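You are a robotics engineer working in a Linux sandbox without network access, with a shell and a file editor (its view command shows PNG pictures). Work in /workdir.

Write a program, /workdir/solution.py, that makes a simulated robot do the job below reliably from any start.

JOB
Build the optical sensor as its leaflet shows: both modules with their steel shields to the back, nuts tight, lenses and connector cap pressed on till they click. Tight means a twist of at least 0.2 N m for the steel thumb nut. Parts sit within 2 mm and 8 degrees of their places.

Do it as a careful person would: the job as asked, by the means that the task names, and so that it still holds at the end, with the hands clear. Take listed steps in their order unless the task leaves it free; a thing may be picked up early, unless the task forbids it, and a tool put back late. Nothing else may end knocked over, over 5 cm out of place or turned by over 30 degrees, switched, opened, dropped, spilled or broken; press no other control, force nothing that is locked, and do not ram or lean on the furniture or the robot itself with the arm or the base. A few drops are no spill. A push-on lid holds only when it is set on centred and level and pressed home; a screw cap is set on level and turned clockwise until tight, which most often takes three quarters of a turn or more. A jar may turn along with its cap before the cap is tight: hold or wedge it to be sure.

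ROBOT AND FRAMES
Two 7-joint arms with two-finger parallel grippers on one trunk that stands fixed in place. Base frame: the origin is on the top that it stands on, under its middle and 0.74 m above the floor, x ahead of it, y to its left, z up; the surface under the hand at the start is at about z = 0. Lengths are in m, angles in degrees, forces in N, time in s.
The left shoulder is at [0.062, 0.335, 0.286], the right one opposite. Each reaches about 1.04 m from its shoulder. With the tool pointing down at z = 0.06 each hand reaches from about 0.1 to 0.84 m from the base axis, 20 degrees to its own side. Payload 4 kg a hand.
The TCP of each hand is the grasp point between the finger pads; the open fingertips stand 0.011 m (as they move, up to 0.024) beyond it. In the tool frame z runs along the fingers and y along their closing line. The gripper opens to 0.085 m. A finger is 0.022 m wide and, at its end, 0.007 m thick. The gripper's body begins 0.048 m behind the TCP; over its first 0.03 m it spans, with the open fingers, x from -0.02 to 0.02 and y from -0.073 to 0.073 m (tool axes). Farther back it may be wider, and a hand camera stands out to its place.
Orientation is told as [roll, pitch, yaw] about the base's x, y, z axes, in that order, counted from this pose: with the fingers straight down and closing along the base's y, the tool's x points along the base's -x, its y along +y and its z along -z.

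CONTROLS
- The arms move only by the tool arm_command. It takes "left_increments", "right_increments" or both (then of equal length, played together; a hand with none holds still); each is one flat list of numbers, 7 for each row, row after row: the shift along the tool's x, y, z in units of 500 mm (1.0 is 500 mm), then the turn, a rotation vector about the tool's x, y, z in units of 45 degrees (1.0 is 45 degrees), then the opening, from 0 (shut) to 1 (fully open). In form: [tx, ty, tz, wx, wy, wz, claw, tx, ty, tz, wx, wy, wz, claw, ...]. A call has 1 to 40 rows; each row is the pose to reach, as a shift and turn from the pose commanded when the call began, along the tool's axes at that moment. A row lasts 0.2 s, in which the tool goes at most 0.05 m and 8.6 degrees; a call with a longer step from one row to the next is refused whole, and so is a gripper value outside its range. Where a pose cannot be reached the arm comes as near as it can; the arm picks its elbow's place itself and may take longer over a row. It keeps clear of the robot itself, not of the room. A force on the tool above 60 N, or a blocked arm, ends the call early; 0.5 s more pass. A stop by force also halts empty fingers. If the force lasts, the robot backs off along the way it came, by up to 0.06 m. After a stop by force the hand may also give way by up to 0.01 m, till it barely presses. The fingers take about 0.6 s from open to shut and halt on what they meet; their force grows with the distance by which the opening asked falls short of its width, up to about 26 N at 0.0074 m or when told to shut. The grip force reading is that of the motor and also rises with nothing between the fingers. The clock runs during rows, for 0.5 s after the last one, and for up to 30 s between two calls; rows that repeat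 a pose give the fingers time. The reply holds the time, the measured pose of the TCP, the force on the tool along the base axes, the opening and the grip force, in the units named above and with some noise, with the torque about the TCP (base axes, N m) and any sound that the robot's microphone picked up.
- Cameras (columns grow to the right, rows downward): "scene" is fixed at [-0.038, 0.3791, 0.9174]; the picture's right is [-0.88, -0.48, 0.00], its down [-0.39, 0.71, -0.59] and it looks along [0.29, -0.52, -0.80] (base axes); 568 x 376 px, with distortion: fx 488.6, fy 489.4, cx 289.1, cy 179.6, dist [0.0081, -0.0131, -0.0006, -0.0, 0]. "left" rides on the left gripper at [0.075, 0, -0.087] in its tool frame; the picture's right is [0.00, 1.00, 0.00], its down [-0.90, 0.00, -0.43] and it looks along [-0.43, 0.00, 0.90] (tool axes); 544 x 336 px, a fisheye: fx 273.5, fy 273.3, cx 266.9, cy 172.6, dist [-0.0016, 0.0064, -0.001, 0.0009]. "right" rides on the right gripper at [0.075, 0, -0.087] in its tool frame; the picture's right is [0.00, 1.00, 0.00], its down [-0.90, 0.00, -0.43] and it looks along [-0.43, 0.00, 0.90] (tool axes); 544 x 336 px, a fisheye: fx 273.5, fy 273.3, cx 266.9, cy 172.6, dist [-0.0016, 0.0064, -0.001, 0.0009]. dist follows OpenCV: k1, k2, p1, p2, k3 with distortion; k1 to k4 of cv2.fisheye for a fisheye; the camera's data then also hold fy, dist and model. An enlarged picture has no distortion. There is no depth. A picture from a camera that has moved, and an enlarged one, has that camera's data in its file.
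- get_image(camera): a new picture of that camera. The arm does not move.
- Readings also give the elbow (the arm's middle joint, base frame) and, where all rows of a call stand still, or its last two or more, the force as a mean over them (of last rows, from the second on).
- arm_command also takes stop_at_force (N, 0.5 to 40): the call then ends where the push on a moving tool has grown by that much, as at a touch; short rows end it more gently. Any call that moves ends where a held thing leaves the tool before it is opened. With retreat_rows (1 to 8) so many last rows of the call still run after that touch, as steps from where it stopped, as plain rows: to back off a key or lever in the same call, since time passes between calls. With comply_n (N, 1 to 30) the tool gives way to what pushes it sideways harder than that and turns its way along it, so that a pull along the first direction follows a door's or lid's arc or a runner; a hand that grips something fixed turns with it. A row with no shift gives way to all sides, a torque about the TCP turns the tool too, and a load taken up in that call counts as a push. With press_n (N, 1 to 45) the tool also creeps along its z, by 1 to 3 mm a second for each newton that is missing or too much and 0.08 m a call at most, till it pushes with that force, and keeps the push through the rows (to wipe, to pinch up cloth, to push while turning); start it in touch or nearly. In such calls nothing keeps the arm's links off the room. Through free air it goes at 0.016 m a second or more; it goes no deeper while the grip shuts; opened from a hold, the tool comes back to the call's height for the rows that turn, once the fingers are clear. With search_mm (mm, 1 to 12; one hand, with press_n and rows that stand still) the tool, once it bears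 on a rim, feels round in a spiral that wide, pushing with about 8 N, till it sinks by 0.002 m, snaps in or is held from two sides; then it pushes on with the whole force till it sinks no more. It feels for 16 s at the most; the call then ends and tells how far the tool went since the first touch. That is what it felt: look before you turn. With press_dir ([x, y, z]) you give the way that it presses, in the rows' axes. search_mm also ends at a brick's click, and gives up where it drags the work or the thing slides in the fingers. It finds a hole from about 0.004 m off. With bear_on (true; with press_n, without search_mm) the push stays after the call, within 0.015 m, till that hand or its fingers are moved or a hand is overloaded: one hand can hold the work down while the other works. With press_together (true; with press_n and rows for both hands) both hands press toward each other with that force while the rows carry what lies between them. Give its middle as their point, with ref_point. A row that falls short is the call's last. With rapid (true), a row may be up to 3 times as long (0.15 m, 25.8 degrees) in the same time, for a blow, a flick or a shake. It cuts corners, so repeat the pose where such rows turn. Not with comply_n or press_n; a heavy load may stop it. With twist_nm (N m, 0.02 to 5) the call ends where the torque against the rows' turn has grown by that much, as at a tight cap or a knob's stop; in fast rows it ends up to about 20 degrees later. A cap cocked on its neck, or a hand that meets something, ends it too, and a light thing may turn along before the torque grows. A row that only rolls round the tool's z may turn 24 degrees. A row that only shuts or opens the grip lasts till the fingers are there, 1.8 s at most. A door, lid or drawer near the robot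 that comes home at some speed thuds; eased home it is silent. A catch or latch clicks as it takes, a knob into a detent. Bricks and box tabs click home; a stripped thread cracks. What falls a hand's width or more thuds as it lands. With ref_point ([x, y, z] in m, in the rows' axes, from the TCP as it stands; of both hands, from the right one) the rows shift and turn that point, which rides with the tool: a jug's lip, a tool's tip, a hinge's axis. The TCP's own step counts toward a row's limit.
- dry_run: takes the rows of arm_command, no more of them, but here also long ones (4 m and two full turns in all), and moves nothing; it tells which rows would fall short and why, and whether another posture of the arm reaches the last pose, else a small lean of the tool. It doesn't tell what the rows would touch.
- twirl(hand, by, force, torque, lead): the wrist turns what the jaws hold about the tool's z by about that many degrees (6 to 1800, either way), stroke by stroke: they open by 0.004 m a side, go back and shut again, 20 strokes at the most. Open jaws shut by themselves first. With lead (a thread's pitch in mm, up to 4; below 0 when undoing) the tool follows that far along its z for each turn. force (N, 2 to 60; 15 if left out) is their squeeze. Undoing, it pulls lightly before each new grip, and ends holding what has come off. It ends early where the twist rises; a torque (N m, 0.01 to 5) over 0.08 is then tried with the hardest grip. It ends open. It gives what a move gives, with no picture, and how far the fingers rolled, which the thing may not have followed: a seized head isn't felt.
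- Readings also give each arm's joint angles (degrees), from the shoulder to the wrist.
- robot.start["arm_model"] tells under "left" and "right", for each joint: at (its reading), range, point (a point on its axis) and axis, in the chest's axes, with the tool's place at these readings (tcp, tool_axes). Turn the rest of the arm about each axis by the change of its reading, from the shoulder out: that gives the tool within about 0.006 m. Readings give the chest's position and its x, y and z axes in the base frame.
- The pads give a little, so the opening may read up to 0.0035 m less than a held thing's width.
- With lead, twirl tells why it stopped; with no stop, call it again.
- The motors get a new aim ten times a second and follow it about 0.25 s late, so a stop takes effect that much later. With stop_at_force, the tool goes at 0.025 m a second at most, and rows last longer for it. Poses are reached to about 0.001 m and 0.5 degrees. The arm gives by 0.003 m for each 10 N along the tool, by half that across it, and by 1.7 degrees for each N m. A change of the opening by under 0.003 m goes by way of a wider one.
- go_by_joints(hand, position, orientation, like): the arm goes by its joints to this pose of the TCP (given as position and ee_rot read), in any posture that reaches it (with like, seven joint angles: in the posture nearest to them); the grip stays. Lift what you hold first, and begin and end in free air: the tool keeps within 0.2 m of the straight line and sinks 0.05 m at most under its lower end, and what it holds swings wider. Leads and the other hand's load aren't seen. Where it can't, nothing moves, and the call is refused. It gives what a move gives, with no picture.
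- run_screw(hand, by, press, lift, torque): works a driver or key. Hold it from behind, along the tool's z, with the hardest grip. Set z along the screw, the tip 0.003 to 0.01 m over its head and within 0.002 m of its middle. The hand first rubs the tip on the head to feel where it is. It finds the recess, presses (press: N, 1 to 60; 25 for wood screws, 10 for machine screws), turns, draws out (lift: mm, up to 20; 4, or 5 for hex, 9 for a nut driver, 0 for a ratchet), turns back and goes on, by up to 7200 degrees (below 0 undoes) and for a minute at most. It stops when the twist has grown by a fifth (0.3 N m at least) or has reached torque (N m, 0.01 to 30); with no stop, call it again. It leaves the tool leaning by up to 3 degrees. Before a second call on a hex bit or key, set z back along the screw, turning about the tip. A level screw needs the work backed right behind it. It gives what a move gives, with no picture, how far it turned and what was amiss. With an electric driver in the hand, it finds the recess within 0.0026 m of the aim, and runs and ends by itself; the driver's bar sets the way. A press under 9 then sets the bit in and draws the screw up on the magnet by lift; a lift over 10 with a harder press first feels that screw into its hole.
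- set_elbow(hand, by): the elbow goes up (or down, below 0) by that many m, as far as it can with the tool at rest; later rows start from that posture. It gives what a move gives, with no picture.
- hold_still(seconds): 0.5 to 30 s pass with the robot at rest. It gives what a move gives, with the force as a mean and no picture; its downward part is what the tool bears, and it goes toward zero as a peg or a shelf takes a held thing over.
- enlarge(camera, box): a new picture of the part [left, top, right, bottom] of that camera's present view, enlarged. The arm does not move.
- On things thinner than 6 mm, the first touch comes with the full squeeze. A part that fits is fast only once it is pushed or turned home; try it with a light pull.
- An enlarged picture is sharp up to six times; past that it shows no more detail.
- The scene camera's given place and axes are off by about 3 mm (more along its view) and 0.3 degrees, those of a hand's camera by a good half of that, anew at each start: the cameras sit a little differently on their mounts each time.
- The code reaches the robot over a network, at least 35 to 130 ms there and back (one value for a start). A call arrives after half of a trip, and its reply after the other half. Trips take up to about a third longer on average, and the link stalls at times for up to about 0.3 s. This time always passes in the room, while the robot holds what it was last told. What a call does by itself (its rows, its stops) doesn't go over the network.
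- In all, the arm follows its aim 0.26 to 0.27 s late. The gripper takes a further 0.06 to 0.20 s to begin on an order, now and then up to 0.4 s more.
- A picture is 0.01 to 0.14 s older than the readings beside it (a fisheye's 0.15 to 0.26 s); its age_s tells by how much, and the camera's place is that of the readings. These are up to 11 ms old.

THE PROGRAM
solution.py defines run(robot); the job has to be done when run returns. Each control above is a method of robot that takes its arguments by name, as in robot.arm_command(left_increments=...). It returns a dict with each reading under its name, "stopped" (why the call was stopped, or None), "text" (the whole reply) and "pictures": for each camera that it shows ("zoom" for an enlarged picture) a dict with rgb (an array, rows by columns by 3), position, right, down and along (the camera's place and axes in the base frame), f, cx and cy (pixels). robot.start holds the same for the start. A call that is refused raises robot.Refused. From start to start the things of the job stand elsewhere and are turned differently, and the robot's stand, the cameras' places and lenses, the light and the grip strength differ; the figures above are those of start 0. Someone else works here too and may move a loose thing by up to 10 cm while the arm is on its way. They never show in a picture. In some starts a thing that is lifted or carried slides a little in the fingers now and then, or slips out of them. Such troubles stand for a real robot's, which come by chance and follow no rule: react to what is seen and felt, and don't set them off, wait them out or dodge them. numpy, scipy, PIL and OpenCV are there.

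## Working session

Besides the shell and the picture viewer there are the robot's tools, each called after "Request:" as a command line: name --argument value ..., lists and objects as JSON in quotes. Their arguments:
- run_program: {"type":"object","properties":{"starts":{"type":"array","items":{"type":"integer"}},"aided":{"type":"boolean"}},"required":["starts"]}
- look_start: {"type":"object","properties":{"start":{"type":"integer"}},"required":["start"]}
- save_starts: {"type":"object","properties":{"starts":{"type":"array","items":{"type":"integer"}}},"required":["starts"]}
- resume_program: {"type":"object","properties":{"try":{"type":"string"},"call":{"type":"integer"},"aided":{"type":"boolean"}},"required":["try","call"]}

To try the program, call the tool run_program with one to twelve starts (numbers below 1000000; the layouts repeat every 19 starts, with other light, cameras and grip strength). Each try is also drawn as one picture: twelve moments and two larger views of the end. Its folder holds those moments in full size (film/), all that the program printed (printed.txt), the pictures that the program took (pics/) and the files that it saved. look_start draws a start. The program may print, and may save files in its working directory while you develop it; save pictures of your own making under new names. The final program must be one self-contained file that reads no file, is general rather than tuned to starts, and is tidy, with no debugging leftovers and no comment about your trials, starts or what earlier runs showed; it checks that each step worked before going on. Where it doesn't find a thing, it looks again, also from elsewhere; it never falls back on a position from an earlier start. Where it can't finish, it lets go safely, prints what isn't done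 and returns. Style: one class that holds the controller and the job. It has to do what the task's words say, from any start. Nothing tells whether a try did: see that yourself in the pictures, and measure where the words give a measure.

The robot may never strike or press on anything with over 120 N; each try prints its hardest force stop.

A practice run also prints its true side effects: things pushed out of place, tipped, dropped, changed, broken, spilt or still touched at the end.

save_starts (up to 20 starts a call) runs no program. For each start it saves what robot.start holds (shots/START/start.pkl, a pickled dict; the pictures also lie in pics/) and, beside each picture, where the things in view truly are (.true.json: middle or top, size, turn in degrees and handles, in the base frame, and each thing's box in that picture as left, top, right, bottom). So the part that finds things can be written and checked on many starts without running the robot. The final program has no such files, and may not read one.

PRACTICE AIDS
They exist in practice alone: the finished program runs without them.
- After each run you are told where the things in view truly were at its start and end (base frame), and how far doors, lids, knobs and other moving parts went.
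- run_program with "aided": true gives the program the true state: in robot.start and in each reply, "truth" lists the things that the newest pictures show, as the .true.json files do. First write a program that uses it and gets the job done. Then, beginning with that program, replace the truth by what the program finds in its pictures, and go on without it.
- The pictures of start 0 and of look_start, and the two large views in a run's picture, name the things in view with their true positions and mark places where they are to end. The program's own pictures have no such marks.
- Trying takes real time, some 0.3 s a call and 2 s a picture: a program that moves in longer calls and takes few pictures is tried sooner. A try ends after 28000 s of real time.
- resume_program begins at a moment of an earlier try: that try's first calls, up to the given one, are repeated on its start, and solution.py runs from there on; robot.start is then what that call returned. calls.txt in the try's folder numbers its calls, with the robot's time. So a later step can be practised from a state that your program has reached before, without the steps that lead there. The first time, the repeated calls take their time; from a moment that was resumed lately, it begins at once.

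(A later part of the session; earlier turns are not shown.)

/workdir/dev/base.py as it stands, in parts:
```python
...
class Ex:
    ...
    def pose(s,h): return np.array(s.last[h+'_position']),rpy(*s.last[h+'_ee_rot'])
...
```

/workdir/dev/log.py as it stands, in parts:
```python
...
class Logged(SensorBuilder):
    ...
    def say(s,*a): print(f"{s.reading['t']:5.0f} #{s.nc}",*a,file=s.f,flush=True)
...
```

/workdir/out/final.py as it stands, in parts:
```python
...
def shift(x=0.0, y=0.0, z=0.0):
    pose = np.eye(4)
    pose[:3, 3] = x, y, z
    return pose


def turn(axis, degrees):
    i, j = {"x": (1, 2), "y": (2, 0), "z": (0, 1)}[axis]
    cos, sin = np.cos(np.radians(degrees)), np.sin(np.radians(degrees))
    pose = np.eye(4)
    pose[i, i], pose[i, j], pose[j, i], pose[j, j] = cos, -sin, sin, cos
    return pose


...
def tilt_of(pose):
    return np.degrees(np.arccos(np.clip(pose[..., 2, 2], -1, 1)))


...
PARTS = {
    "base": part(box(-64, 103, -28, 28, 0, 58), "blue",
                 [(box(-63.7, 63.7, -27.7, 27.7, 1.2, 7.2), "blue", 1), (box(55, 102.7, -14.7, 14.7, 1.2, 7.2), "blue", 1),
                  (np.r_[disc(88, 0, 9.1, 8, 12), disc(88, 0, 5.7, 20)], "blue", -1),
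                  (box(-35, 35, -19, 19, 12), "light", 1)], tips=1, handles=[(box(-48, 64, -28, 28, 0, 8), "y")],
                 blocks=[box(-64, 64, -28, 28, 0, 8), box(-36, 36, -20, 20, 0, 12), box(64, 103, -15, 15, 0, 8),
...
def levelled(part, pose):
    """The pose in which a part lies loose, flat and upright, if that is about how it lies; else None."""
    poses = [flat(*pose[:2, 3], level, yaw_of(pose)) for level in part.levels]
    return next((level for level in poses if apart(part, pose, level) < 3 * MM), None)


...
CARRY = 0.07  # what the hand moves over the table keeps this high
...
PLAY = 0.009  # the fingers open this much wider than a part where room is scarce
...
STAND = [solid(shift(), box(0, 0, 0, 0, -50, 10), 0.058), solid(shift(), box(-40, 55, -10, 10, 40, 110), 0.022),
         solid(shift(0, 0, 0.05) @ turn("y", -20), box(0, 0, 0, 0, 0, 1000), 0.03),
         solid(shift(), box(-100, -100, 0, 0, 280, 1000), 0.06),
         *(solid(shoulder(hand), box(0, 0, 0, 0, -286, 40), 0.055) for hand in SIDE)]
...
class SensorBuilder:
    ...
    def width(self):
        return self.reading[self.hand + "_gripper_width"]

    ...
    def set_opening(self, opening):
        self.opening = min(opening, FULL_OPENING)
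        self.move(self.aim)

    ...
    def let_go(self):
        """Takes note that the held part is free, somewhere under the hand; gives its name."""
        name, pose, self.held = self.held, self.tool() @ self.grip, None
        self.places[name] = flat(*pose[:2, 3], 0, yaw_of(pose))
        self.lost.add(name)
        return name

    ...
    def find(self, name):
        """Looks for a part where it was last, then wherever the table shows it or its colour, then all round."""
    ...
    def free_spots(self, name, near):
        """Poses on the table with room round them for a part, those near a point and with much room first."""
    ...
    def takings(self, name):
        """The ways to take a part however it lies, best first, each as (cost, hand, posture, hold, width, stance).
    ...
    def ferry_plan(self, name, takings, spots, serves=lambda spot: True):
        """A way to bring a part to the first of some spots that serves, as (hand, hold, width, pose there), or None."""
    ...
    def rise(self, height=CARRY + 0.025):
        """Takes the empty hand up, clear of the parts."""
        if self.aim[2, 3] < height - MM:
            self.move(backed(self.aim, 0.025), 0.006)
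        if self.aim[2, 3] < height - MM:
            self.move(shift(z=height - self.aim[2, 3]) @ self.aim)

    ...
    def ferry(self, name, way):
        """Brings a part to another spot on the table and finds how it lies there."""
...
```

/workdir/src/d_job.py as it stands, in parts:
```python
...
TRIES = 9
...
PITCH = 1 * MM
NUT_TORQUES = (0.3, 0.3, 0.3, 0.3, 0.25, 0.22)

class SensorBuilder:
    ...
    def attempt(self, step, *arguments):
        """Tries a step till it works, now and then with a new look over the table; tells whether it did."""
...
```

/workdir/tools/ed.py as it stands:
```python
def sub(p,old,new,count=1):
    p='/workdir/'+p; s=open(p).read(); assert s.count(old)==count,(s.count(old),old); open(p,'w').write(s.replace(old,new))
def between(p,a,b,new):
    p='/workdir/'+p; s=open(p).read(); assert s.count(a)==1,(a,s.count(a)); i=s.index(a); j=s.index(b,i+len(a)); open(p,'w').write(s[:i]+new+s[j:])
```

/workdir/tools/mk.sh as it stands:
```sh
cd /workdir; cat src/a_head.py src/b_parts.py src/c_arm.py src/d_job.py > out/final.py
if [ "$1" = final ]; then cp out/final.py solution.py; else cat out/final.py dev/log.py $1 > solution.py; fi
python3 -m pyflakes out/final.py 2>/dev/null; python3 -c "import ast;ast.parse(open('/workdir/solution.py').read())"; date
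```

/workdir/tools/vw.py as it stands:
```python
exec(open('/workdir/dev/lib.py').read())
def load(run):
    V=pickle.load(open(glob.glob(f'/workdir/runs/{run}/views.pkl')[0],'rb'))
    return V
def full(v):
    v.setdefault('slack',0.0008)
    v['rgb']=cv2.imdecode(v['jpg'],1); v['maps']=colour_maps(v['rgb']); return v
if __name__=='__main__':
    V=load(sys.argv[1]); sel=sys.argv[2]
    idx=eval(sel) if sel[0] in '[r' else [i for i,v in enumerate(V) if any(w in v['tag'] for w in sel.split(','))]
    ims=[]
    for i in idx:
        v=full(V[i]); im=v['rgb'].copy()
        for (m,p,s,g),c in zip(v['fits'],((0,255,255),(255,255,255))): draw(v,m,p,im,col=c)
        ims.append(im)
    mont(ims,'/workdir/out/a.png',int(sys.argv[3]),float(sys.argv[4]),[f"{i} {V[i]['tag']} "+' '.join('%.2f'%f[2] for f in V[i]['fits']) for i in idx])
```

View /workdir/runs/026_start39/film.png

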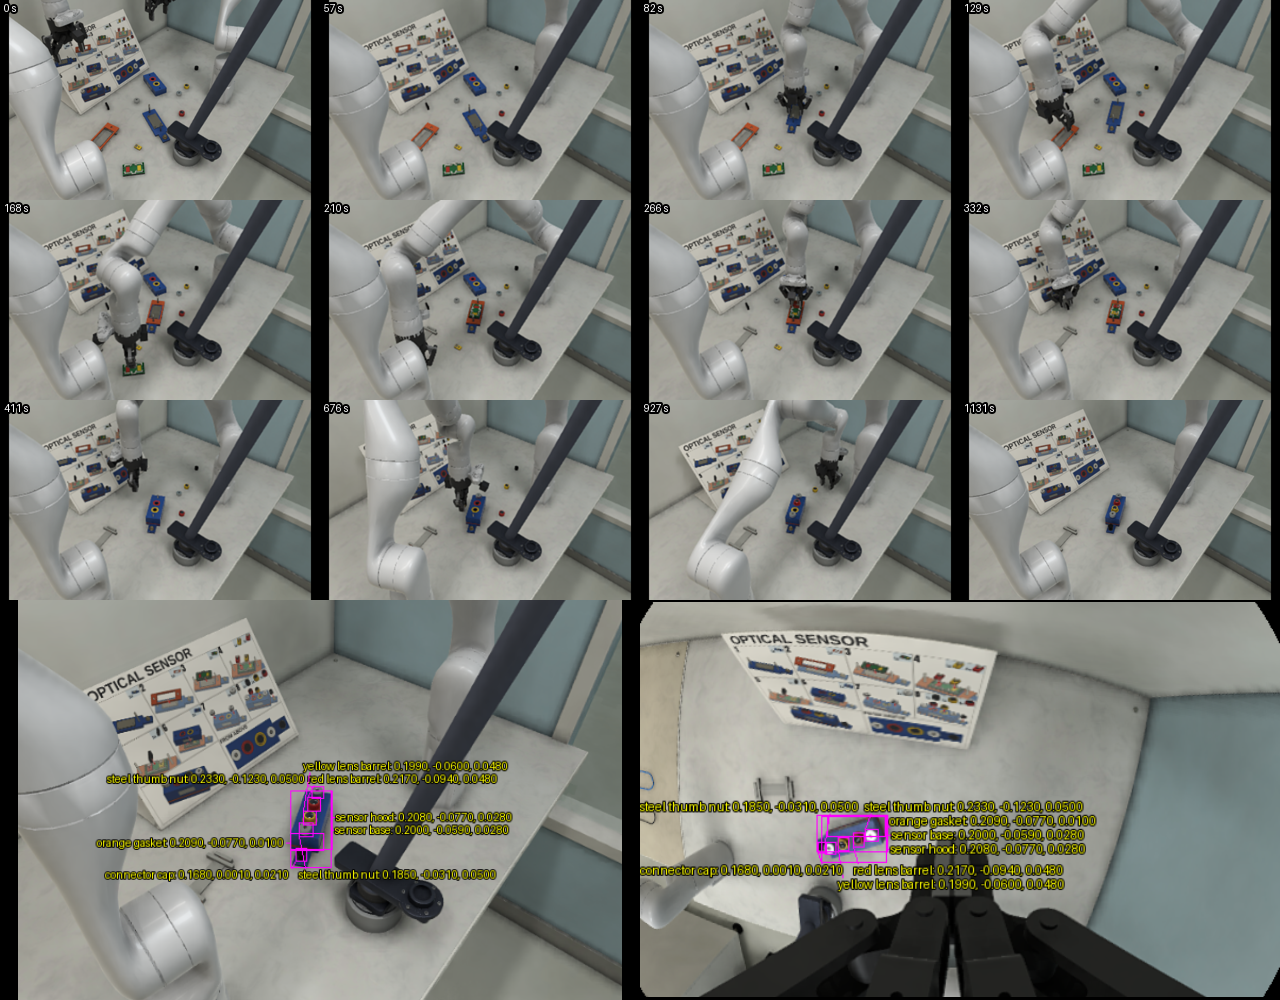

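```bash
cd /workdir && grep -n "twi" runs/026_start43/log.txt | cut -c1-220; for s in 38 39 40 41 42 43 44 45 46 47 48 49; do echo -n "$s: "; grep -m4 "w0\.[0-9] g" runs/026_start$s/log.txt | awk '{printf "%s ", $NF}'; grep "w2[345]\.[0-9] g[1-9][0-9]" runs/026_start$s/log.txt | awk '{printf "%s ", $NF}' | cut -c1-60; echo; done; grep -B12 -A8 SETBACK runs/026_start45/log.txt | cut -c1-200
```

```text
215:  517 #278    . twi l {'by': 900, 'torque': 0.3} [ 490.7 -193.4   74.5] F [-0.7, 0.3, 0.3] w37.6 g0   810.0
216:  576 #279    . twi l {'by': 900, 'torque': 0.3} [ 491.  -193.1   72.5] F [0.3, 0.0, -0.2] w38.0 g0   730.0
217:  654 #280    . twi l {'by': 900, 'torque': 0.3} [ 490.6 -193.3   71.6] F [0.5, 0.1, 0.6] w37.0 g0   711.0
218:  727 #281    . twi l {'by': 900, 'torque': 0.3} [ 491.  -193.6   70.6] F [-0.2, -0.8, 0.7] w37.0 g0   780.0
219:  801 #282    . twi l {'by': 900, 'torque': 0.25} [ 490.3 -194.5   70.5] F [0.2, 0.8, 0.3] w38.0 g0  the twist at the wrist rose to the torque asked for 271.0
245:  905 #311    . twi r {'by': 900, 'torque': 0.3} [ 386.1 -188.6   75. ] F [0.1, -0.9, -0.2] w37.2 g0   860.0
246:  977 #312    . twi r {'by': 900, 'torque': 0.3} [ 387.  -189.7   72.1] F [-0.2, -0.6, 0.6] w37.2 g0   900.0
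247: 1042 #313    . twi r {'by': 900, 'torque': 0.3} [ 386.1 -188.9   71.5] F [0.7, -0.1, -0.2] w36.8 g0   541.0
248: 1105 #314    . twi r {'by': 900, 'torque': 0.3} [ 385.6 -187.9   71.9] F [-0.4, -0.3, 0.1] w37.3 g0   541.0
249: 1168 #315    . twi r {'by': 900, 'torque': 0.25} [ 385.8 -188.1   71.9] F [0.4, -0.3, -0.5] w36.9 g0   296.0
250: 1180 #316    . twi r {'by': 900, 'torque': 0.22} [ 386.  -188.1   71.7] F [-0.3, 1.0, -0.4] w38.5 g0  the twist at the wrist rose to the torque asked for 11.0
38: g25 g29 g29 g29 g36 g36 g35 g36 g36 g36 l g35 g36 g36 g36 g36 g36 l g36 g36 

39: g17 g17 g18 g18 g22 g22 g22 g22 g22 g22 l g22 g22 g22 g21 g22 g22 li g22 g22

40: g32 g34 g34 g33 g42 g42 g42 g42 g42 l g42 g42 g42 g42 g42 now l g42 g42 g42 

41: g22 g23 g22 g23 g30 g30 g30 g29 g30 g30 g30 now l g30 g30 g30 g29 g30 li g30

42: g17 g18 g17 g18 g22 g22 g22 g22 g22 g22 l g22 g22 g22 g22 g22 l g22 g22 g22 

43: g17 g17 g17 g18 g23 g22 g23 g22 g23 g23 l g22 g23 g23 g23 g23 g22 li g23 g22

44: g34 g34 g33 g34 g42 g41 g42 g42 g42 g42 li g42 g42 g42 g42 g42 g42 li g42 g4

45: g27 g30 g30 g29 g37 g37 g37 g37 g37 now l g37 g37 g37 g37 g37 g37 l g37 g36 

46: g21 g21 g20 g21 g25 g25 g25 g24 g25 g25 l g25 g25 g25 g25 g24 g25 li g25 g25

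47: g30 g29 g28 g28 g37 g36 g37 g36 g37 g37 l g37 g36 g37 g37 g37 g37 l g37 g36 

48: g26 g29 g29 g29 g36 g36 g36 g35 g35 g36 l g36 g36 g36 g36 g36 g36 now g36 g3

49: g33 g34 g35 g34 g42 g43 g42 g43 g43 g43 l l g43 g43 g43 g42 g43 g43 l g42 g4

  408 #231    . arm r  [218.7  70.4  55.6] F [-0.5, 0.3, 0.3] w16.9 g0  
  410 #232    . arm r  [219.2  71.2  80.2] F [0.1, -0.4, 0.0] w16.9 g0  
  411 #233    . arm r  [218.   70.7  94.2] F [-0.5, -0.4, 0.0] w16.9 g0  
  412 #235 inspect baffle v62 s=0.96/0.95 base [-0.2  0.1 -0. ] own [0.1 0.5 0.5]  
  412 #235 BUILT baffle
  412 #235 PICK hood right lean 15 open 65 from [ 296.1 -363.5   -0. ]
  416 #236    . arm r  [218.1  70.8  93.9] F [0.3, -0.2, -0.3] w65.0 g0  
  420 #237    . go_ r  [ 301.  -361.5   95.1] F [-0.1, 0.4, 1.0] w65.0 g0  
  421 #239 spot hood v63 s=1.00 moved [-2.5 -2.4 -0.5] 
  422 #240    . arm r  [ 300.2 -365.    95. ] F [0.0, 0.2, -0.5] w65.0 g0  
  425 #241    . arm r {'stop_at_force': 5} [ 299.4 -365.2   54.9] F [0.3, 0.2, 0.5] w65.0 g0  
  426 #242    . arm r {'stop_at_force': 4} [ 299.1 -364.9   49.7] F [0.1, -0.4, 0.9] w65.8 g0  stopped in row 4 (right hand): the force on the tool changed by as much as was asked; the commanded pose 
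  426 #242 SETBACK RuntimeError('the fingers met something on the way to the hood')
  428 #243    . arm r  [ 299.9 -364.1   75.1] F [-0.4, -0.5, -0.3] w65.3 g0  
  429 #244    . arm r  [ 299.4 -364.5   95.1] F [-0.1, -0.3, 0.0] w65.3 g0  
  430 #245    . arm r  [ 299.1 -364.8  120. ] F [0.0, -0.2, -0.4] w65.3 g0  
  432 #246    . arm r  [ 300.2 -364.8  175.1] F [-0.8, -0.4, -0.1] w65.3 g0  
  433 #247    . arm r  [ 300.3 -364.8  174.7] F [0.5, 0.1, 0.1] w85.4 g0  
  440 #248    . go_ r  [ 284.5 -356.2  174.1] F [-0.2, 1.0, 0.6] w85.4 g0  
  447 #251    . go_ r  [ 306.  -356.7  174. ] F [0.3, 0.4, 0.1] w85.4 g0  
  454 #254    . go_ r  [ 302.2 -379.7  173.8] F [0.1, 0.2, -0.4] w85.4 g0  
```

```bash
cd /workdir && grep -A32 SETBACK runs/026_start45/log.txt | tail -24 | cut -c1-220; ls runs | grep 021; grep -B7 -A3 "SETBACK.*met some" runs/021_start20/log.txt | cut -c1-220; grep -h -A6 "PICK hood" runs/026*/log.txt | grep "PICK\|force': 4" | cut -c1-150
```

```text
  461 #257    . go_ r  [ 282.3 -374.5  173.4] F [0.6, -0.5, 0.3] w85.4 g0  
  462 #259 EXAM hood v64 s=0.95 tilt 2 low -1 rel [ 259.8 -295.2  -12.9]  
  481 #260    . go_ r  [ 429.4 -264.6  579. ] F [-0.3, -0.2, -1.2] w85.4 g0  
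  482 #261    . arm r  [ 429.2 -264.6  579.1] F [-1.1, 0.5, -0.2] w0.0 g27  
  484 #262    . arm l  [429.6 265.2 578.9] F [0.2, 0.5, 0.5] w85.0 g0  
  490 #263    . go_ l  [220.5  50.5  89.7] F [0.1, -0.6, -0.2] w85.0 g0  
  491 #265 spot base v68 s=0.85 moved [-0.5  0.4 -0. ] 
  494 #268    . arm l  [220.2  50.8 188. ] F [0.0, -0.6, -0.3] w85.0 g0  
  502 #271    . go_ l  [223.5  73.8  90. ] F [-0.4, 0.1, -0.4] w85.0 g0  
  504 #274    . arm l  [225.7  75.4 190.2] F [0.3, 0.1, 0.1] w85.0 g0  
  512 #277    . go_ l  [245.   65.3  90.4] F [0.5, -0.4, 0.2] w85.0 g0  
  515 #280    . arm l  [244.1  65.  191.2] F [0.4, -1.4, -0.6] w85.0 g0  
  516 #282 calib left [-0.82, -0.44, -2.9, -0.2, 0.03, 0.07] 
  516 #282 PICK hood left lean 0 open 72 from [ 277.3 -319.6    0. ]
  518 #283    . arm l  [244.2  65.  190.7] F [0.2, -0.9, 0.9] w72.3 g0  
  523 #284    . go_ l  [ 276.9 -319.3  101.1] F [-0.1, 0.7, 0.4] w72.3 g0  
  524 #285    . arm l  [ 277.2 -319.5  101.6] F [0.6, 0.4, 0.0] w72.3 g0  
  526 #286    . arm l {'stop_at_force': 5} [ 277.  -319.6   61.2] F [0.3, -0.4, 0.4] w72.3 g0  
  529 #287    . arm l {'stop_at_force': 4} [ 277.  -319.8   31.1] F [-0.1, -0.2, -1.0] w72.3 g0  
  531 #288    . arm l  [ 277.2 -320.    31.9] F [0.4, -0.5, 1.6] w56.0 g36  
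  534 #289    . arm l  [ 277.6 -319.9  101.9] F [0.0, -0.1, -1.0] w56.0 g36  
  539 #290    . go_ l  [166.1  -9.8 102.1] F [0.1, 0.1, -1.9] w56.0 g37  
  540 #292 spot base v75 s=0.90 moved [-0.1  0.2  0.2] 
  542 #294 seat hood v76 s=0.88 moved [0.1 0.1 0.2] 
021_start19
021_start20
021_start21
021_start22
021_start25
021_start26
021_start28
021_start31
021_start32
021_start34
021_start35
021_start37
  362 #227 PICK hood right tilt 0 w 0.056 from [ 321.4 -205.1   -0. ]
  364 #228    . arm r  [240.4 -20.5  94.3] F [-0.2, 0.1, -0.2] w72.8 g0  
  368 #229    . go_ r  [ 321.5 -205.4  101.8] F [0.0, 0.5, 0.0] w72.8 g0  
  370 #231 spot hood v64 s=0.95 moved [-2.8 -3.2 -0. ] T[ 0.1 -0.8 -0.   0.4] tilt 0
  371 #232    . arm r  [ 325.6 -202.8  101.7] F [-0.7, 0.3, -0.1] w72.8 g0  
  373 #233    . arm r {'stop_at_force': 5} [ 325.  -203.4   61.9] F [0.3, -0.7, 0.5] w72.5 g0  
  376 #234    . arm r {'stop_at_force': 4} [ 325.3 -203.2   45.6] F [0.2, 0.7, 1.0] w72.6 g0  stopped in row 10 (right hand): the force on the tool changed by as much as was asked; the commanded pose now 
  376 #234 SETBACK RuntimeError('the fingers met something on the way to the hood')
  377 #235    . arm r  [ 325.3 -203.4   56.1] F [0.3, -0.7, 0.3] w72.6 g0  
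  378 #236    . arm r  [ 325.2 -203.3   95.9] F [0.3, 0.6, 0.4] w72.6 g0  
  378 #236 PICK hood right tilt 0 w 0.056 from [ 325.3 -203.2   -0. ]
  503 #279 PICK hood right lean 0 open 72 from [ 457.4 -462.6   -0. ]
  516 #286    . arm r {'stop_at_force': 4} [ 458.4 -462.9   31.5] F [0.2, -0.4, 0.0] w72.7 g0  
  354 #220 PICK hood right lean 0 open 72 from [ 326.3 -203.    -0. ]
  365 #227    . arm r {'stop_at_force': 4} [ 325.3 -203.4   31.8] F [-0.3, -0.5, 0.1] w72.6 g0  
  498 #281 PICK hood right lean 0 open 72 from [ 455.6 -198.5   -0. ]
  510 #288    . arm r {'stop_at_force': 4} [ 456.2 -198.8   31.9] F [0.2, 0.3, 0.2] w72.8 g0  
  361 #210 PICK hood left lean 0 open 72 from [ 263.4 -274.3   -0. ]
  412 #238 PICK hood left lean 0 open 72 from [ 264.9 -274.5    0. ]
  433 #243    . arm l {'stop_at_force': 4} [ 264.8 -274.9   32.3] F [-0.3, -0.6, 0.2] w72.3 g0  
  378 #227 PICK hood left lean 0 open 72 from [ 112.3 -151.6   -0. ]
  392 #234    . arm l {'stop_at_force': 4} [ 112.4 -151.9   31.4] F [0.0, 1.2, -0.5] w72.1 g0  
  299 #184 PICK hood right lean 45 open 65 from [ 197.8 -355.6   -0. ]
  377 #228 PICK hood left lean 0 open 72 from [ 201. -299.   -0.]
  395 #235    . arm l {'stop_at_force': 4} [ 199.  -298.4   31.4] F [0.4, 0.2, 0.5] w72.4 g0  
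  582 #319 PICK hood right lean 0 open 72 from [443.   23.2  -0. ]
  595 #326    . arm r {'stop_at_force': 4} [443.2  24.4  31.9] F [0.6, 0.5, 0.4] w72.6 g0  
  412 #235 PICK hood right lean 15 open 65 from [ 296.1 -363.5   -0. ]
  426 #242    . arm r {'stop_at_force': 4} [ 299.1 -364.9   49.7] F [0.1, -0.4, 0.9] w65.8 g0  stopped in row 4 (right hand): the force on the tool ch
  516 #282 PICK hood left lean 0 open 72 from [ 277.3 -319.6    0. ]
  529 #287    . arm l {'stop_at_force': 4} [ 277.  -319.8   31.1] F [-0.1, -0.2, -1.0] w72.3 g0  
  309 #205 PICK hood left lean 0 open 72 from [ 236.3 -307.5   -0. ]
  321 #212    . arm l {'stop_at_force': 4} [ 236.2 -308.1   31.6] F [1.2, 0.7, 0.4] w72.6 g0  
  402 #246 PICK hood left lean 0 open 72 from [467.8 -32.2  -0. ]
  415 #253    . arm l {'stop_at_force': 4} [468.3 -34.6  31.1] F [-0.3, -0.2, 0.6] w72.6 g0  
  416 #246 PICK hood right lean 0 open 72 from [ 388.9 -232.3   -0. ]
  428 #253    . arm r {'stop_at_force': 4} [ 389.3 -233.5   31.5] F [-0.2, -0.4, 0.0] w72.0 g0  
  273 #182 PICK hood right lean 0 open 72 from [ 303.7 -492.9   -0. ]
  285 #189    . arm r {'stop_at_force': 4} [ 302.6 -495.9   31.1] F [-0.5, 0.0, 0.7] w72.4 g0  
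```

```bash
cd /workdir && python3 tools/vs.py 026 "45:63,45:64,45:65,45:66" 2 1.0; cat tools/vs.py
```

```text
exec(open('/workdir/tools/vw.py').read().split("if __name__")[0])
# usage: vs.py RUN "start:view,start:view" cols scale [crop]
ims=[];lab=[];C={}
for it in sys.argv[2].split(','):
    s,i=it.split(':'); V=C.setdefault(s,None) or load(f'{sys.argv[1]}_start{s}'); C[s]=V; v=full(V[int(i)]); im=v['rgb'].copy()
    for (m,p,sc,g),c in zip(v['fits'],((0,255,255),(255,255,255))): draw(v,m,p,im,col=c)
    ims.append(im); lab.append(f"{it} {v['tag']} "+' '.join('%.2f'%f[2] for f in v['fits']))
mont(ims,'/workdir/out/a.png',int(sys.argv[3]),float(sys.argv[4]),lab)
```

View /workdir/out/a.png

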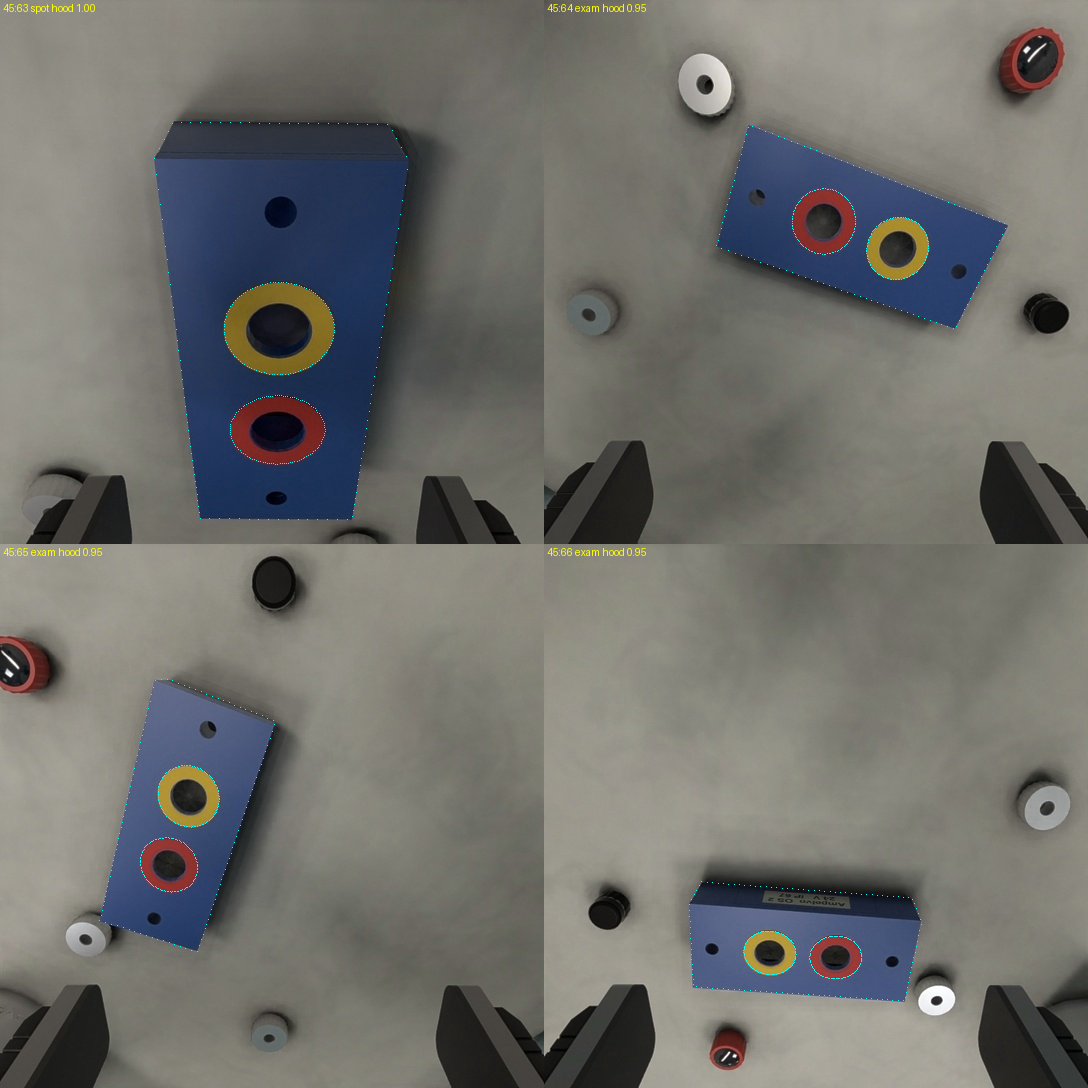

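```bash
cd /workdir && python3 - <<'E'
import sys; sys.path.insert(0,'tools')
from ed import *
sub('src/d_job.py','NUT_TORQUES = (0.3, 0.3, 0.3, 0.3, 0.25, 0.22)','NUT_TORQUES = (0.3, 0.3, 0.3, 0.3, 0.25, 0.22, 0.2)')
E
grep -n "SETBACK" runs/023_start12/log.txt | cut -c1-120 | tail -7;  grep -n "SETBACK" runs/023_start9/log.txt | cut -c1-120 | tail -7; sed -n 889,893p runs/023_start12/calls.txt
cat > dev/x5.py <<'E'

class Resumed(Logged):
    def build(s):
        S=pickle.load(open(STATE,'rb')); S.pop('reading'); S['room']=STAND+S['room'][-2:]; s.__dict__.update(S)
        s.robot.start['pictures']=pickle.load(open(f'/workdir/shots/{LAYOUT}/start.pkl','rb'))['pictures']
        for name in [n for n in PARTS if n not in s.built][:COUNT]:
            if not s.attempt(s.mount,name): break
        s.attempt(s.park)
BUILDER=Resumed; TRIES=5
E
echo "STATE='/workdir/runs/023_start12/state891.pkl'; LAYOUT=12; COUNT=2" > dev/x5a.py; sh tools/mk.sh "dev/x5.py dev/x5a.py"
```

```text
554: 1714 #750 SETBACK RuntimeError('the second nut has been dropped for the test')
629: 2101 #840 SETBACK RuntimeError('the red lens has been dropped for the test')
675: 2212 #891 SETBACK RuntimeError('the yellow lens has been dropped for the test')
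694: 2292 #914 SETBACK Refused('it found no way there; nothing moved')
766: 2398 #963 SETBACK Refused('it found no way there; nothing moved')
837: 2492 #994 SETBACK Refused('it found no way there; nothing moved')
909: 2587 #1026 SETBACK Refused('it found no way there; nothing moved')
444: 1329 #609 SETBACK RuntimeError('the hood has been dropped for the test')
521: 1554 #701 SETBACK RuntimeError('the first nut has been dropped for the test')
571: 1864 #761 SETBACK RuntimeError('the second nut has been dropped for the test')
591: 1953 #785 SETBACK Refused('it found no way there; nothing moved')
660: 2052 #832 SETBACK Refused('it found no way there; nothing moved')
707: 2069 #834 SETBACK Refused('it found no way there; nothing moved')
754: 2086 #836 SETBACK Refused('it found no way there; nothing moved')
889 2209.3 s enlarge
890 2210.3 s arm_command
891 2211.5 s arm_command
892 2213.1 s arm_command
893 2213.8 s arm_command
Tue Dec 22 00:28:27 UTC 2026
```

Request:
resume_program --try "023_start12" --call 891 --aided true

```text
start 12: the program ran to its end; ended at 2371 s after 181 calls; force stops 1, the hardest at 60 N; side effects: none; picture: runs/027_start12/film.png
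truly, at the start (base frame, m): sensor base middle [0.367, -0.169, 0.028], turned -148.0 degrees; orange gasket middle [0.368, 0.155, 0.013], turned -100.0 degrees; circuit board middle [0.199, -0.176, 0.006], turned 154.0 degrees; light baffle middle [0.18, 0.236, 0.009], turned -60.0 degrees; sensor hood middle [0.389, -0.474, 0.015], turned 116.0 degrees; red emitter module middle [0.319, -0.07, 0.005], turned -168.0 degrees; yellow receiver module middle [0.359, -0.021, 0.005], turned -139.0 degrees; red lens barrel middle [0.225, -0.272, 0.009], turned 152.0 degrees; steel thumb nut middle [0.421, -0.339, 0.008], turned 136.0 degrees; yellow lens barrel middle [0.502, -0.28, 0.009], turned -128.0 degrees; steel thumb nut middle [0.264, -0.328, 0.008], turned 177.0 degrees; connector cap middle [0.304, -0.272, 0.009], turned 92.0 degrees; sensor leaflet middle [0.579, 0.004, 0.133], turned -92.0 degrees; gasket rest middle [0.368, 0.155, 0.005], turned -100.0 degrees
truly, at the end (base frame, m): sensor base middle [0.371, -0.169, 0.028], turned -152.0 degrees; orange gasket middle [0.245, -0.021, 0.003], turned -119.0 degrees; circuit board middle [0.364, -0.105, 0.006], turned -145.0 degrees; light baffle middle [0.386, -0.167, 0.016], turned -24.0 degrees; sensor hood middle [0.355, -0.238, 0.025], turned -168.0 degrees; red emitter module middle [0.448, -0.191, 0.005], turned 28.0 degrees; yellow receiver module middle [0.322, -0.17, 0.013], turned -162.0 degrees; red lens barrel middle [0.391, -0.118, 0.017], turned 77.0 degrees; steel thumb nut middle [0.265, -0.124, 0.012], turned 126.0 degrees; yellow lens barrel middle [0.33, -0.137, 0.012], turned 105.0 degrees; steel thumb nut middle [0.355, 0.02, 0.012], turned -81.0 degrees; connector cap middle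 [0.304, -0.272, 0.009], turned 92.0 degrees
Setback: the fingers met something on the way to the yellow lens
Setback: the fingers met something on the way to the yellow lens
Setback: the fingers met something on the way to the yellow lens
Setback: the fingers met something on the way to the yellow lens
Setback: the fingers met something on the way to the yellow lens
```

```bash
cd /workdir; ls -d runs/027*; grep -v "   \. " runs/027*/log.txt | cut -c1-200 | head -60
```

```text
runs/027_start12
 1940 #15 EXAM yellow lens v0 s=0.78 tilt 91 low 0 rel [  5.9 -42.9 -26.6] true tilt 90 err [-0.9 -0.9  0.6] 
 1940 #15 PICK yellow lens right lean 15 open 27 from [ 337.9 -135.7   12.2]
 1987 #20 SETBACK RuntimeError('the fingers met something on the way to the yellow lens')
 2019 #37 EXAM yellow lens v4 s=0.73 tilt 91 low 1 rel [  5.9 -43.1 -26.4] true tilt 90 err [-0.9 -0.9  0.8] 
 2019 #37 PICK yellow lens right lean 1 open 27 from [ 337.8 -135.6   12.2]
 2067 #42 SETBACK RuntimeError('the fingers met something on the way to the yellow lens')
 2070 #44 survey ['base']
 2130 #115 surveyed v8..61
 2160 #128 EXAM yellow lens v62 s=0.73 tilt 91 low 1 rel [  5.9 -42.8 -26.2] true tilt 90 err [-0.8 -1.1  1. ] 
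 2160 #128 PICK yellow lens right lean 15 open 27 from [ 337.9 -135.8   12.2]
 2199 #133 SETBACK RuntimeError('the fingers met something on the way to the yellow lens')
 2227 #150 EXAM yellow lens v66 s=0.74 tilt 91 low 1 rel [  5.9 -43.  -26.2] true tilt 90 err [-0.9 -0.9  1. ] 
 2227 #150 PICK yellow lens right lean 15 open 27 from [ 337.8 -135.6   12.2]
 2279 #155 SETBACK RuntimeError('the fingers met something on the way to the yellow lens')
 2308 #172 EXAM yellow lens v70 s=0.72 tilt 91 low 1 rel [  5.7 -42.9 -26.1] true tilt 90 err [-0.7 -1.   1. ] 
 2308 #172 PICK yellow lens right lean 15 open 27 from [ 338.  -135.7   12.2]
 2359 #177 SETBACK RuntimeError('the fingers met something on the way to the yellow lens')
 2371 #181 cpu 314.72839416
```

```bash
cd /workdir && cat > dev/x6.py <<'E'

class Flip(Logged):
    """Turns parts upside down (by lying to the planner about which side is up), then lets the program cope."""
    lie=None
    def __init__(s,robot): super().__init__(robot); s.flipped=set()
    def tighten(s,name):
        s.let_go(); s.set_opening(s.width()+PLAY); s.rise(CARRY+0.055)
    def inspect(s,name): return super().inspect(name) or 'nut' in name
    def note(s,name,pose):
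        if s.lie==name:
            part=PARTS[name]; M=shift(*part.bounds.mean(0)); pose=pose@M@turn('x',180)@np.linalg.inv(M)
            lv=levelled(part,pose); pose=pose if lv is None else lv
        super().note(name,pose)
    def mount(s,name):
        if name in FLIP and name not in s.flipped:
            s.flipped.add(name); s.lie=name; part=PARTS[name]
            try:
                s.find(name)
                for _ in range(4):
                    if tilt_of(s.places[name])<25: break
                    s.ferry(name,s.ferry_plan(name,s.takings(name),s.free_spots(name,s.places[name][:2,3])))
            finally: s.lie=None; s.lost.add(name); s.say('NOTE drop',name,'flipped')
        super().mount(name)
BUILDER=Flip; TRIES=4; FLIP=['board','red module','hood','first nut','red lens','cap']
E
sh tools/mk.sh dev/x6.py
```

```text
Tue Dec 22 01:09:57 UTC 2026
```

Request:
run_program --starts '[4,12]' --aided true

```text
start 4: the program ran to its end; ended at 2036 s after 841 calls; force stops 0; side effects: none; picture: runs/028_start4/film.png
truly, at the start (base frame, m): sensor base middle [0.429, -0.176, 0.028], turned 119.0 degrees; orange gasket middle [0.396, 0.025, 0.013], turned -90.0 degrees; circuit board middle [0.481, 0.097, 0.006], turned -109.0 degrees; light baffle middle [0.307, 0.131, 0.009], turned 58.0 degrees; sensor hood middle [0.112, -0.152, 0.015], turned 41.0 degrees; red emitter module middle [0.223, -0.102, 0.005], turned 122.0 degrees; yellow receiver module middle [0.117, 0.105, 0.005], turned 83.0 degrees; red lens barrel middle [0.506, -0.42, 0.009], turned -173.0 degrees; steel thumb nut middle [0.405, -0.466, 0.008], turned -112.0 degrees; yellow lens barrel middle [0.24, -0.3, 0.009], turned 83.0 degrees;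 steel thumb nut middle [0.27, -0.243, 0.008], turned -96.0 degrees; connector cap middle [0.269, -0.148, 0.009], turned -122.0 degrees; sensor leaflet middle [0.632, -0.149, 0.133], turned -90.0 degrees; gasket rest middle [0.396, 0.025, 0.005], turned -90.0 degrees
truly, at the end (base frame, m): sensor base middle [0.429, -0.176, 0.028], turned 119.0 degrees; orange gasket middle [0.438, -0.192, 0.011], turned -62.0 degrees; circuit board middle [0.46, 0.141, 0.036], turned -30.0 degrees; light baffle middle [0.307, 0.131, 0.009], turned 58.0 degrees; sensor hood middle [0.112, -0.152, 0.015], turned 41.0 degrees; red emitter module middle [0.223, -0.102, 0.005], turned 122.0 degrees; yellow receiver module middle [0.117, 0.105, 0.005], turned 83.0 degrees; red lens barrel middle [0.506, -0.42, 0.009], turned -173.0 degrees; steel thumb nut middle [0.405, -0.466, 0.008], turned -112.0 degrees; yellow lens barrel middle [0.24, -0.3, 0.009], turned 83.0 degrees; steel thumb nut middle [0.27, -0.243, 0.008], turned -96.0 degrees; connector cap middle [0.269, -0.148, 0.009], turned -122.0 degrees
Setback: the board isn't to be found
Setback: the board isn't to be found
Setback: the board isn't to be found
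Setback: the board isn't to be found
Not built in: board, red module, yellow module, baffle, hood, first nut, second nut, red lens, yellow lens, cap

start 12: the program ran to its end; ended at 1961 s after 817 calls; force stops 0; side effects: none; picture: runs/028_start12/film.png
truly, at the start (base frame, m): sensor base middle [0.367, -0.169, 0.028], turned -148.0 degrees; orange gasket middle [0.368, 0.155, 0.013], turned -100.0 degrees; circuit board middle [0.199, -0.176, 0.006], turned 154.0 degrees; light baffle middle [0.18, 0.236, 0.009], turned -60.0 degrees; sensor hood middle [0.389, -0.474, 0.015], turned 116.0 degrees; red emitter module middle [0.319, -0.07, 0.005], turned -168.0 degrees; yellow receiver module middle [0.359, -0.021, 0.005], turned -139.0 degrees; red lens barrel middle [0.225, -0.272, 0.009], turned 152.0 degrees; steel thumb nut middle [0.421, -0.339, 0.008], turned 136.0 degrees; yellow lens barrel middle [0.502, -0.28, 0.009], turned -128.0 degrees; steel thumb nut middle [0.264, -0.328, 0.008], turned 177.0 degrees; connector cap middle [0.304, -0.272, 0.009], turned 92.0 degrees; sensor leaflet middle [0.579, 0.004, 0.133], turned -92.0 degrees; gasket rest middle [0.368, 0.155, 0.005], turned -100.0 degrees
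truly, at the end (base frame, m): sensor base middle [0.367, -0.169, 0.028], turned -148.0 degrees; orange gasket middle [0.383, -0.159, 0.011], turned -148.0 degrees; circuit board middle [0.218, -0.158, 0.006], turned 30.0 degrees; light baffle middle [0.18, 0.236, 0.009], turned -60.0 degrees; sensor hood middle [0.389, -0.474, 0.015], turned 116.0 degrees; red emitter module middle [0.319, -0.07, 0.005], turned -168.0 degrees; yellow receiver module middle [0.359, -0.021, 0.005], turned -139.0 degrees; red lens barrel middle [0.225, -0.272, 0.009], turned 152.0 degrees; steel thumb nut middle [0.421, -0.339, 0.008], turned 136.0 degrees; yellow lens barrel middle [0.502, -0.28, 0.009], turned -128.0 degrees; steel thumb nut middle [0.264, -0.328, 0.008], turned 177.0 degrees; connector cap middle [0.304, -0.272, 0.009], turned 92.0 degrees
Setback: the board isn't to be found
Setback: the board isn't to be found
Setback: the board isn't to be found
Setback: the board isn't to be found
Not built in: board, red module, yellow module, baffle, hood, first nut, second nut, red lens, yellow lens, cap
```

```bash
cd /workdir; python3 tools/ex.py 028; grep -h REFUSED runs/028*/log.txt
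```

```text
== 028_start4
end:  E(v32 0.89 t0 z-1 d293) R30 P(90/60) E(v36 0.00 t128 z-7 d367 BAD t90 [153.6 -18.4 -7.3]) S E(v94 0.00 t116 z-6 d433 BAD t90 [199.8 41.6 -3.4]) E(v98 0.00 t76 z-3 d481) E(v102 0.06 t130 z-4 d299) E(v106 0.11 t147 z-1 d305) E(v110 0.09 t111 z13 d330) E(v114 0.01 t83 z-7 d390) E(v118 0.01 t75 z-1 d391) <flipped> !#290 the board isn't to be found")! E(v122 0.00 t76 z-3 d416 BAD t90 [192.3 23.3 -0.2]) S E(v180 0.00 t74 z-5 d355 BAD t90 [-164.6 -11.2 -0.1]) E(v184 0.00 t76 z-3 d481) E(v188 0.07 t131 z-6 d298) E(v192 0.12 t128 z-12 d309) E(v196 0.10 t131 z-5 d354) E(v200 0.00 t74 z-5 d294) E(v204 0.00 t74 z-5 d240) !#466 the board isn't to be found")! S E(v226 0.00 t128 z-7 d367 BAD t90 [153.6 -18.4 -7.3]) S E(v284 0.00 t74 z-5 d354 BAD t90 [-165.1 -12.4 -0.1]) E(v288 0.00 t76 z-3 d481) E(v292 0.04 t138 z-6 d284) E(v296 0.11 t129 z-6 d303) E(v300 0.14 t128 z7 d340) E(v304 0.03 t108 z-4 d392) E(v308 0.01 t139 z-6 d390) !#663 the board isn't to be found")! E(v312 0.00 t128 z-7 d367 BAD t90 [153.6 -18.4 -7.3]) S E(v370 0.00 t76 z-7 d192 BAD t90 [24.1 -153.6 -2.8]) E(v374 0.00 t71 z-5 d526) E(v378 0.06 t108 z-6 d299) E(v382 0.13 t130 z-10 d310) E(v386 0.08 t101 z13 d337) E(v390 0.03 t163 z6 d391) E(v394 0.00 t84 z-5 d283) !#839 the board isn't to be found")! | cpu 987.
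== 028_start12
end:  E(v32 0.89 t0 z-1 d185) L30 P(95/55) E(v36 0.00 t116 z-6 d20 BAD t180 [179.8 18.1 26.6]) S E(v94 0.00 t116 z-6 d124) E(v98 0.00 t102 z-6 d327) E(v102 0.00 t83 z-4 d382) E(v106 0.00 t53 z-5 d448) E(v117 0.00 t74 z-8 d464) E(v121 0.00 t82 z-4 d351) <flipped> !#297 the board isn't to be found")! E(v125 0.00 t108 z-9 d117 BAD t180 [93.9 88.6 24.7]) S E(v183 0.00 t74 z-2 d129) E(v187 0.00 t80 z-5 d248) E(v191 0.00 t80 z-7 d412) E(v195 0.00 t100 z-6 d257) E(v199 0.00 t96 z-5 d308) E(v203 0.00 t82 z-4 d350) !#462 the board isn't to be found")! S E(v225 0.00 t85 z-4 d100 BAD t180 [117.1 -92.6 30.4]) S E(v283 0.00 t72 z-4 d266) E(v287 0.00 t102 z-6 d328) E(v291 0.00 t92 z-4 d168) E(v295 0.00 t89 z-4 d497) E(v299 0.00 t90 z-3 d260) E(v303 0.00 t82 z-4 d350) !#649 the board isn't to be found")! E(v307 0.00 t85 z-4 d99 BAD t180 [117.1 -92.6 30.4]) S E(v365 0.00 t116 z-6 d122) E(v369 0.00 t102 z-6 d328) E(v373 0.00 t92 z-4 d168) E(v377 0.00 t87 z-6 d483) E(v381 0.00 t83 z-3 d247) E(v385 0.00 t88 z-2 d161) !#814 the board isn't to be found")! | cpu 998.
   47 #28 REFUSED go_by_joints it found no way there; nothing moved
```

```bash
cd /workdir && python3 tools/vs.py 028 "4:36,4:37,4:39,12:36,12:37,12:32" 3 0.8; grep -B4 -A14 REFUSED runs/028*/log.txt | cut -c1-170
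```

```text
runs/028_start4/log.txt-   20 #5    . go_ r  [ 429.3 -265.   579.1] F [0.0, -0.7, 1.0] w0.0 g24  
runs/028_start4/log.txt-   21 #6    . arm r  [ 429.3 -265.   579.1] F [0.4, 0.7, -0.4] w0.0 g25  
runs/028_start4/log.txt-   22 #26 surveyed v0..18
runs/028_start4/log.txt-   47 #27    . arm r  [ 429.3 -265.   579.1] F [-0.3, -0.4, 0.0] w85.2 g0  
runs/028_start4/log.txt:   47 #28 REFUSED go_by_joints it found no way there; nothing moved
runs/028_start4/log.txt-   49 #29    . arm r  [ 474.7 -248.1  514.6] F [-0.1, -1.1, -0.3] w85.2 g0  
runs/028_start4/log.txt-   50 #30    . arm r  [ 505.2 -230.9  440.1] F [-0.1, -0.5, 0.0] w85.2 g0  
runs/028_start4/log.txt-   52 #31    . arm r  [ 520.5 -216.7  364.9] F [-0.1, 0.6, 0.5] w85.2 g0  
runs/028_start4/log.txt-   53 #32    . arm r  [ 520.9 -204.7  290.1] F [0.6, 0.1, 0.9] w85.2 g0  
runs/028_start4/log.txt-   54 #33    . arm r  [ 506.3 -196.8  216. ] F [0.3, 0.7, 0.9] w85.2 g0  
runs/028_start4/log.txt-   56 #34    . arm r  [ 477.9 -194.5  148.5] F [-0.6, 0.3, 0.2] w85.2 g0  
runs/028_start4/log.txt-   58 #35    . arm r  [ 440.4 -195.9   89.6] F [-0.4, -0.1, 0.1] w85.2 g0  
runs/028_start4/log.txt-   59 #37 spot base v19 s=0.84 moved [ 2.4 -0.   0. ] T[-0.5  0.3 -0.  -0.4] tilt 0
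runs/028_start4/log.txt-   61 #40    . arm r  [ 439.9 -193.6  191.2] F [0.4, 0.7, -1.0] w85.2 g0  
runs/028_start4/log.txt-   68 #43    . go_ r  [ 417.9 -186.5   90.1] F [0.5, -0.3, -0.1] w85.2 g0  
runs/028_start4/log.txt-   71 #46    . arm r  [ 418.3 -186.   191.2] F [0.3, 0.7, -0.5] w85.2 g0  
runs/028_start4/log.txt-   77 #49    . go_ r  [ 428.5 -168.3   89.7] F [-0.1, -0.3, 0.4] w85.2 g0  
runs/028_start4/log.txt-   80 #52    . arm r  [ 427.3 -167.8  191. ] F [0.2, -0.2, 0.7] w85.2 g0  
runs/028_start4/log.txt-   81 #54 calib right [-0.97, 1.35, -2.69, -0.05, -0.02, -0.02] T[-0.4  1.3 -0.  -0.4] tilt 0
```

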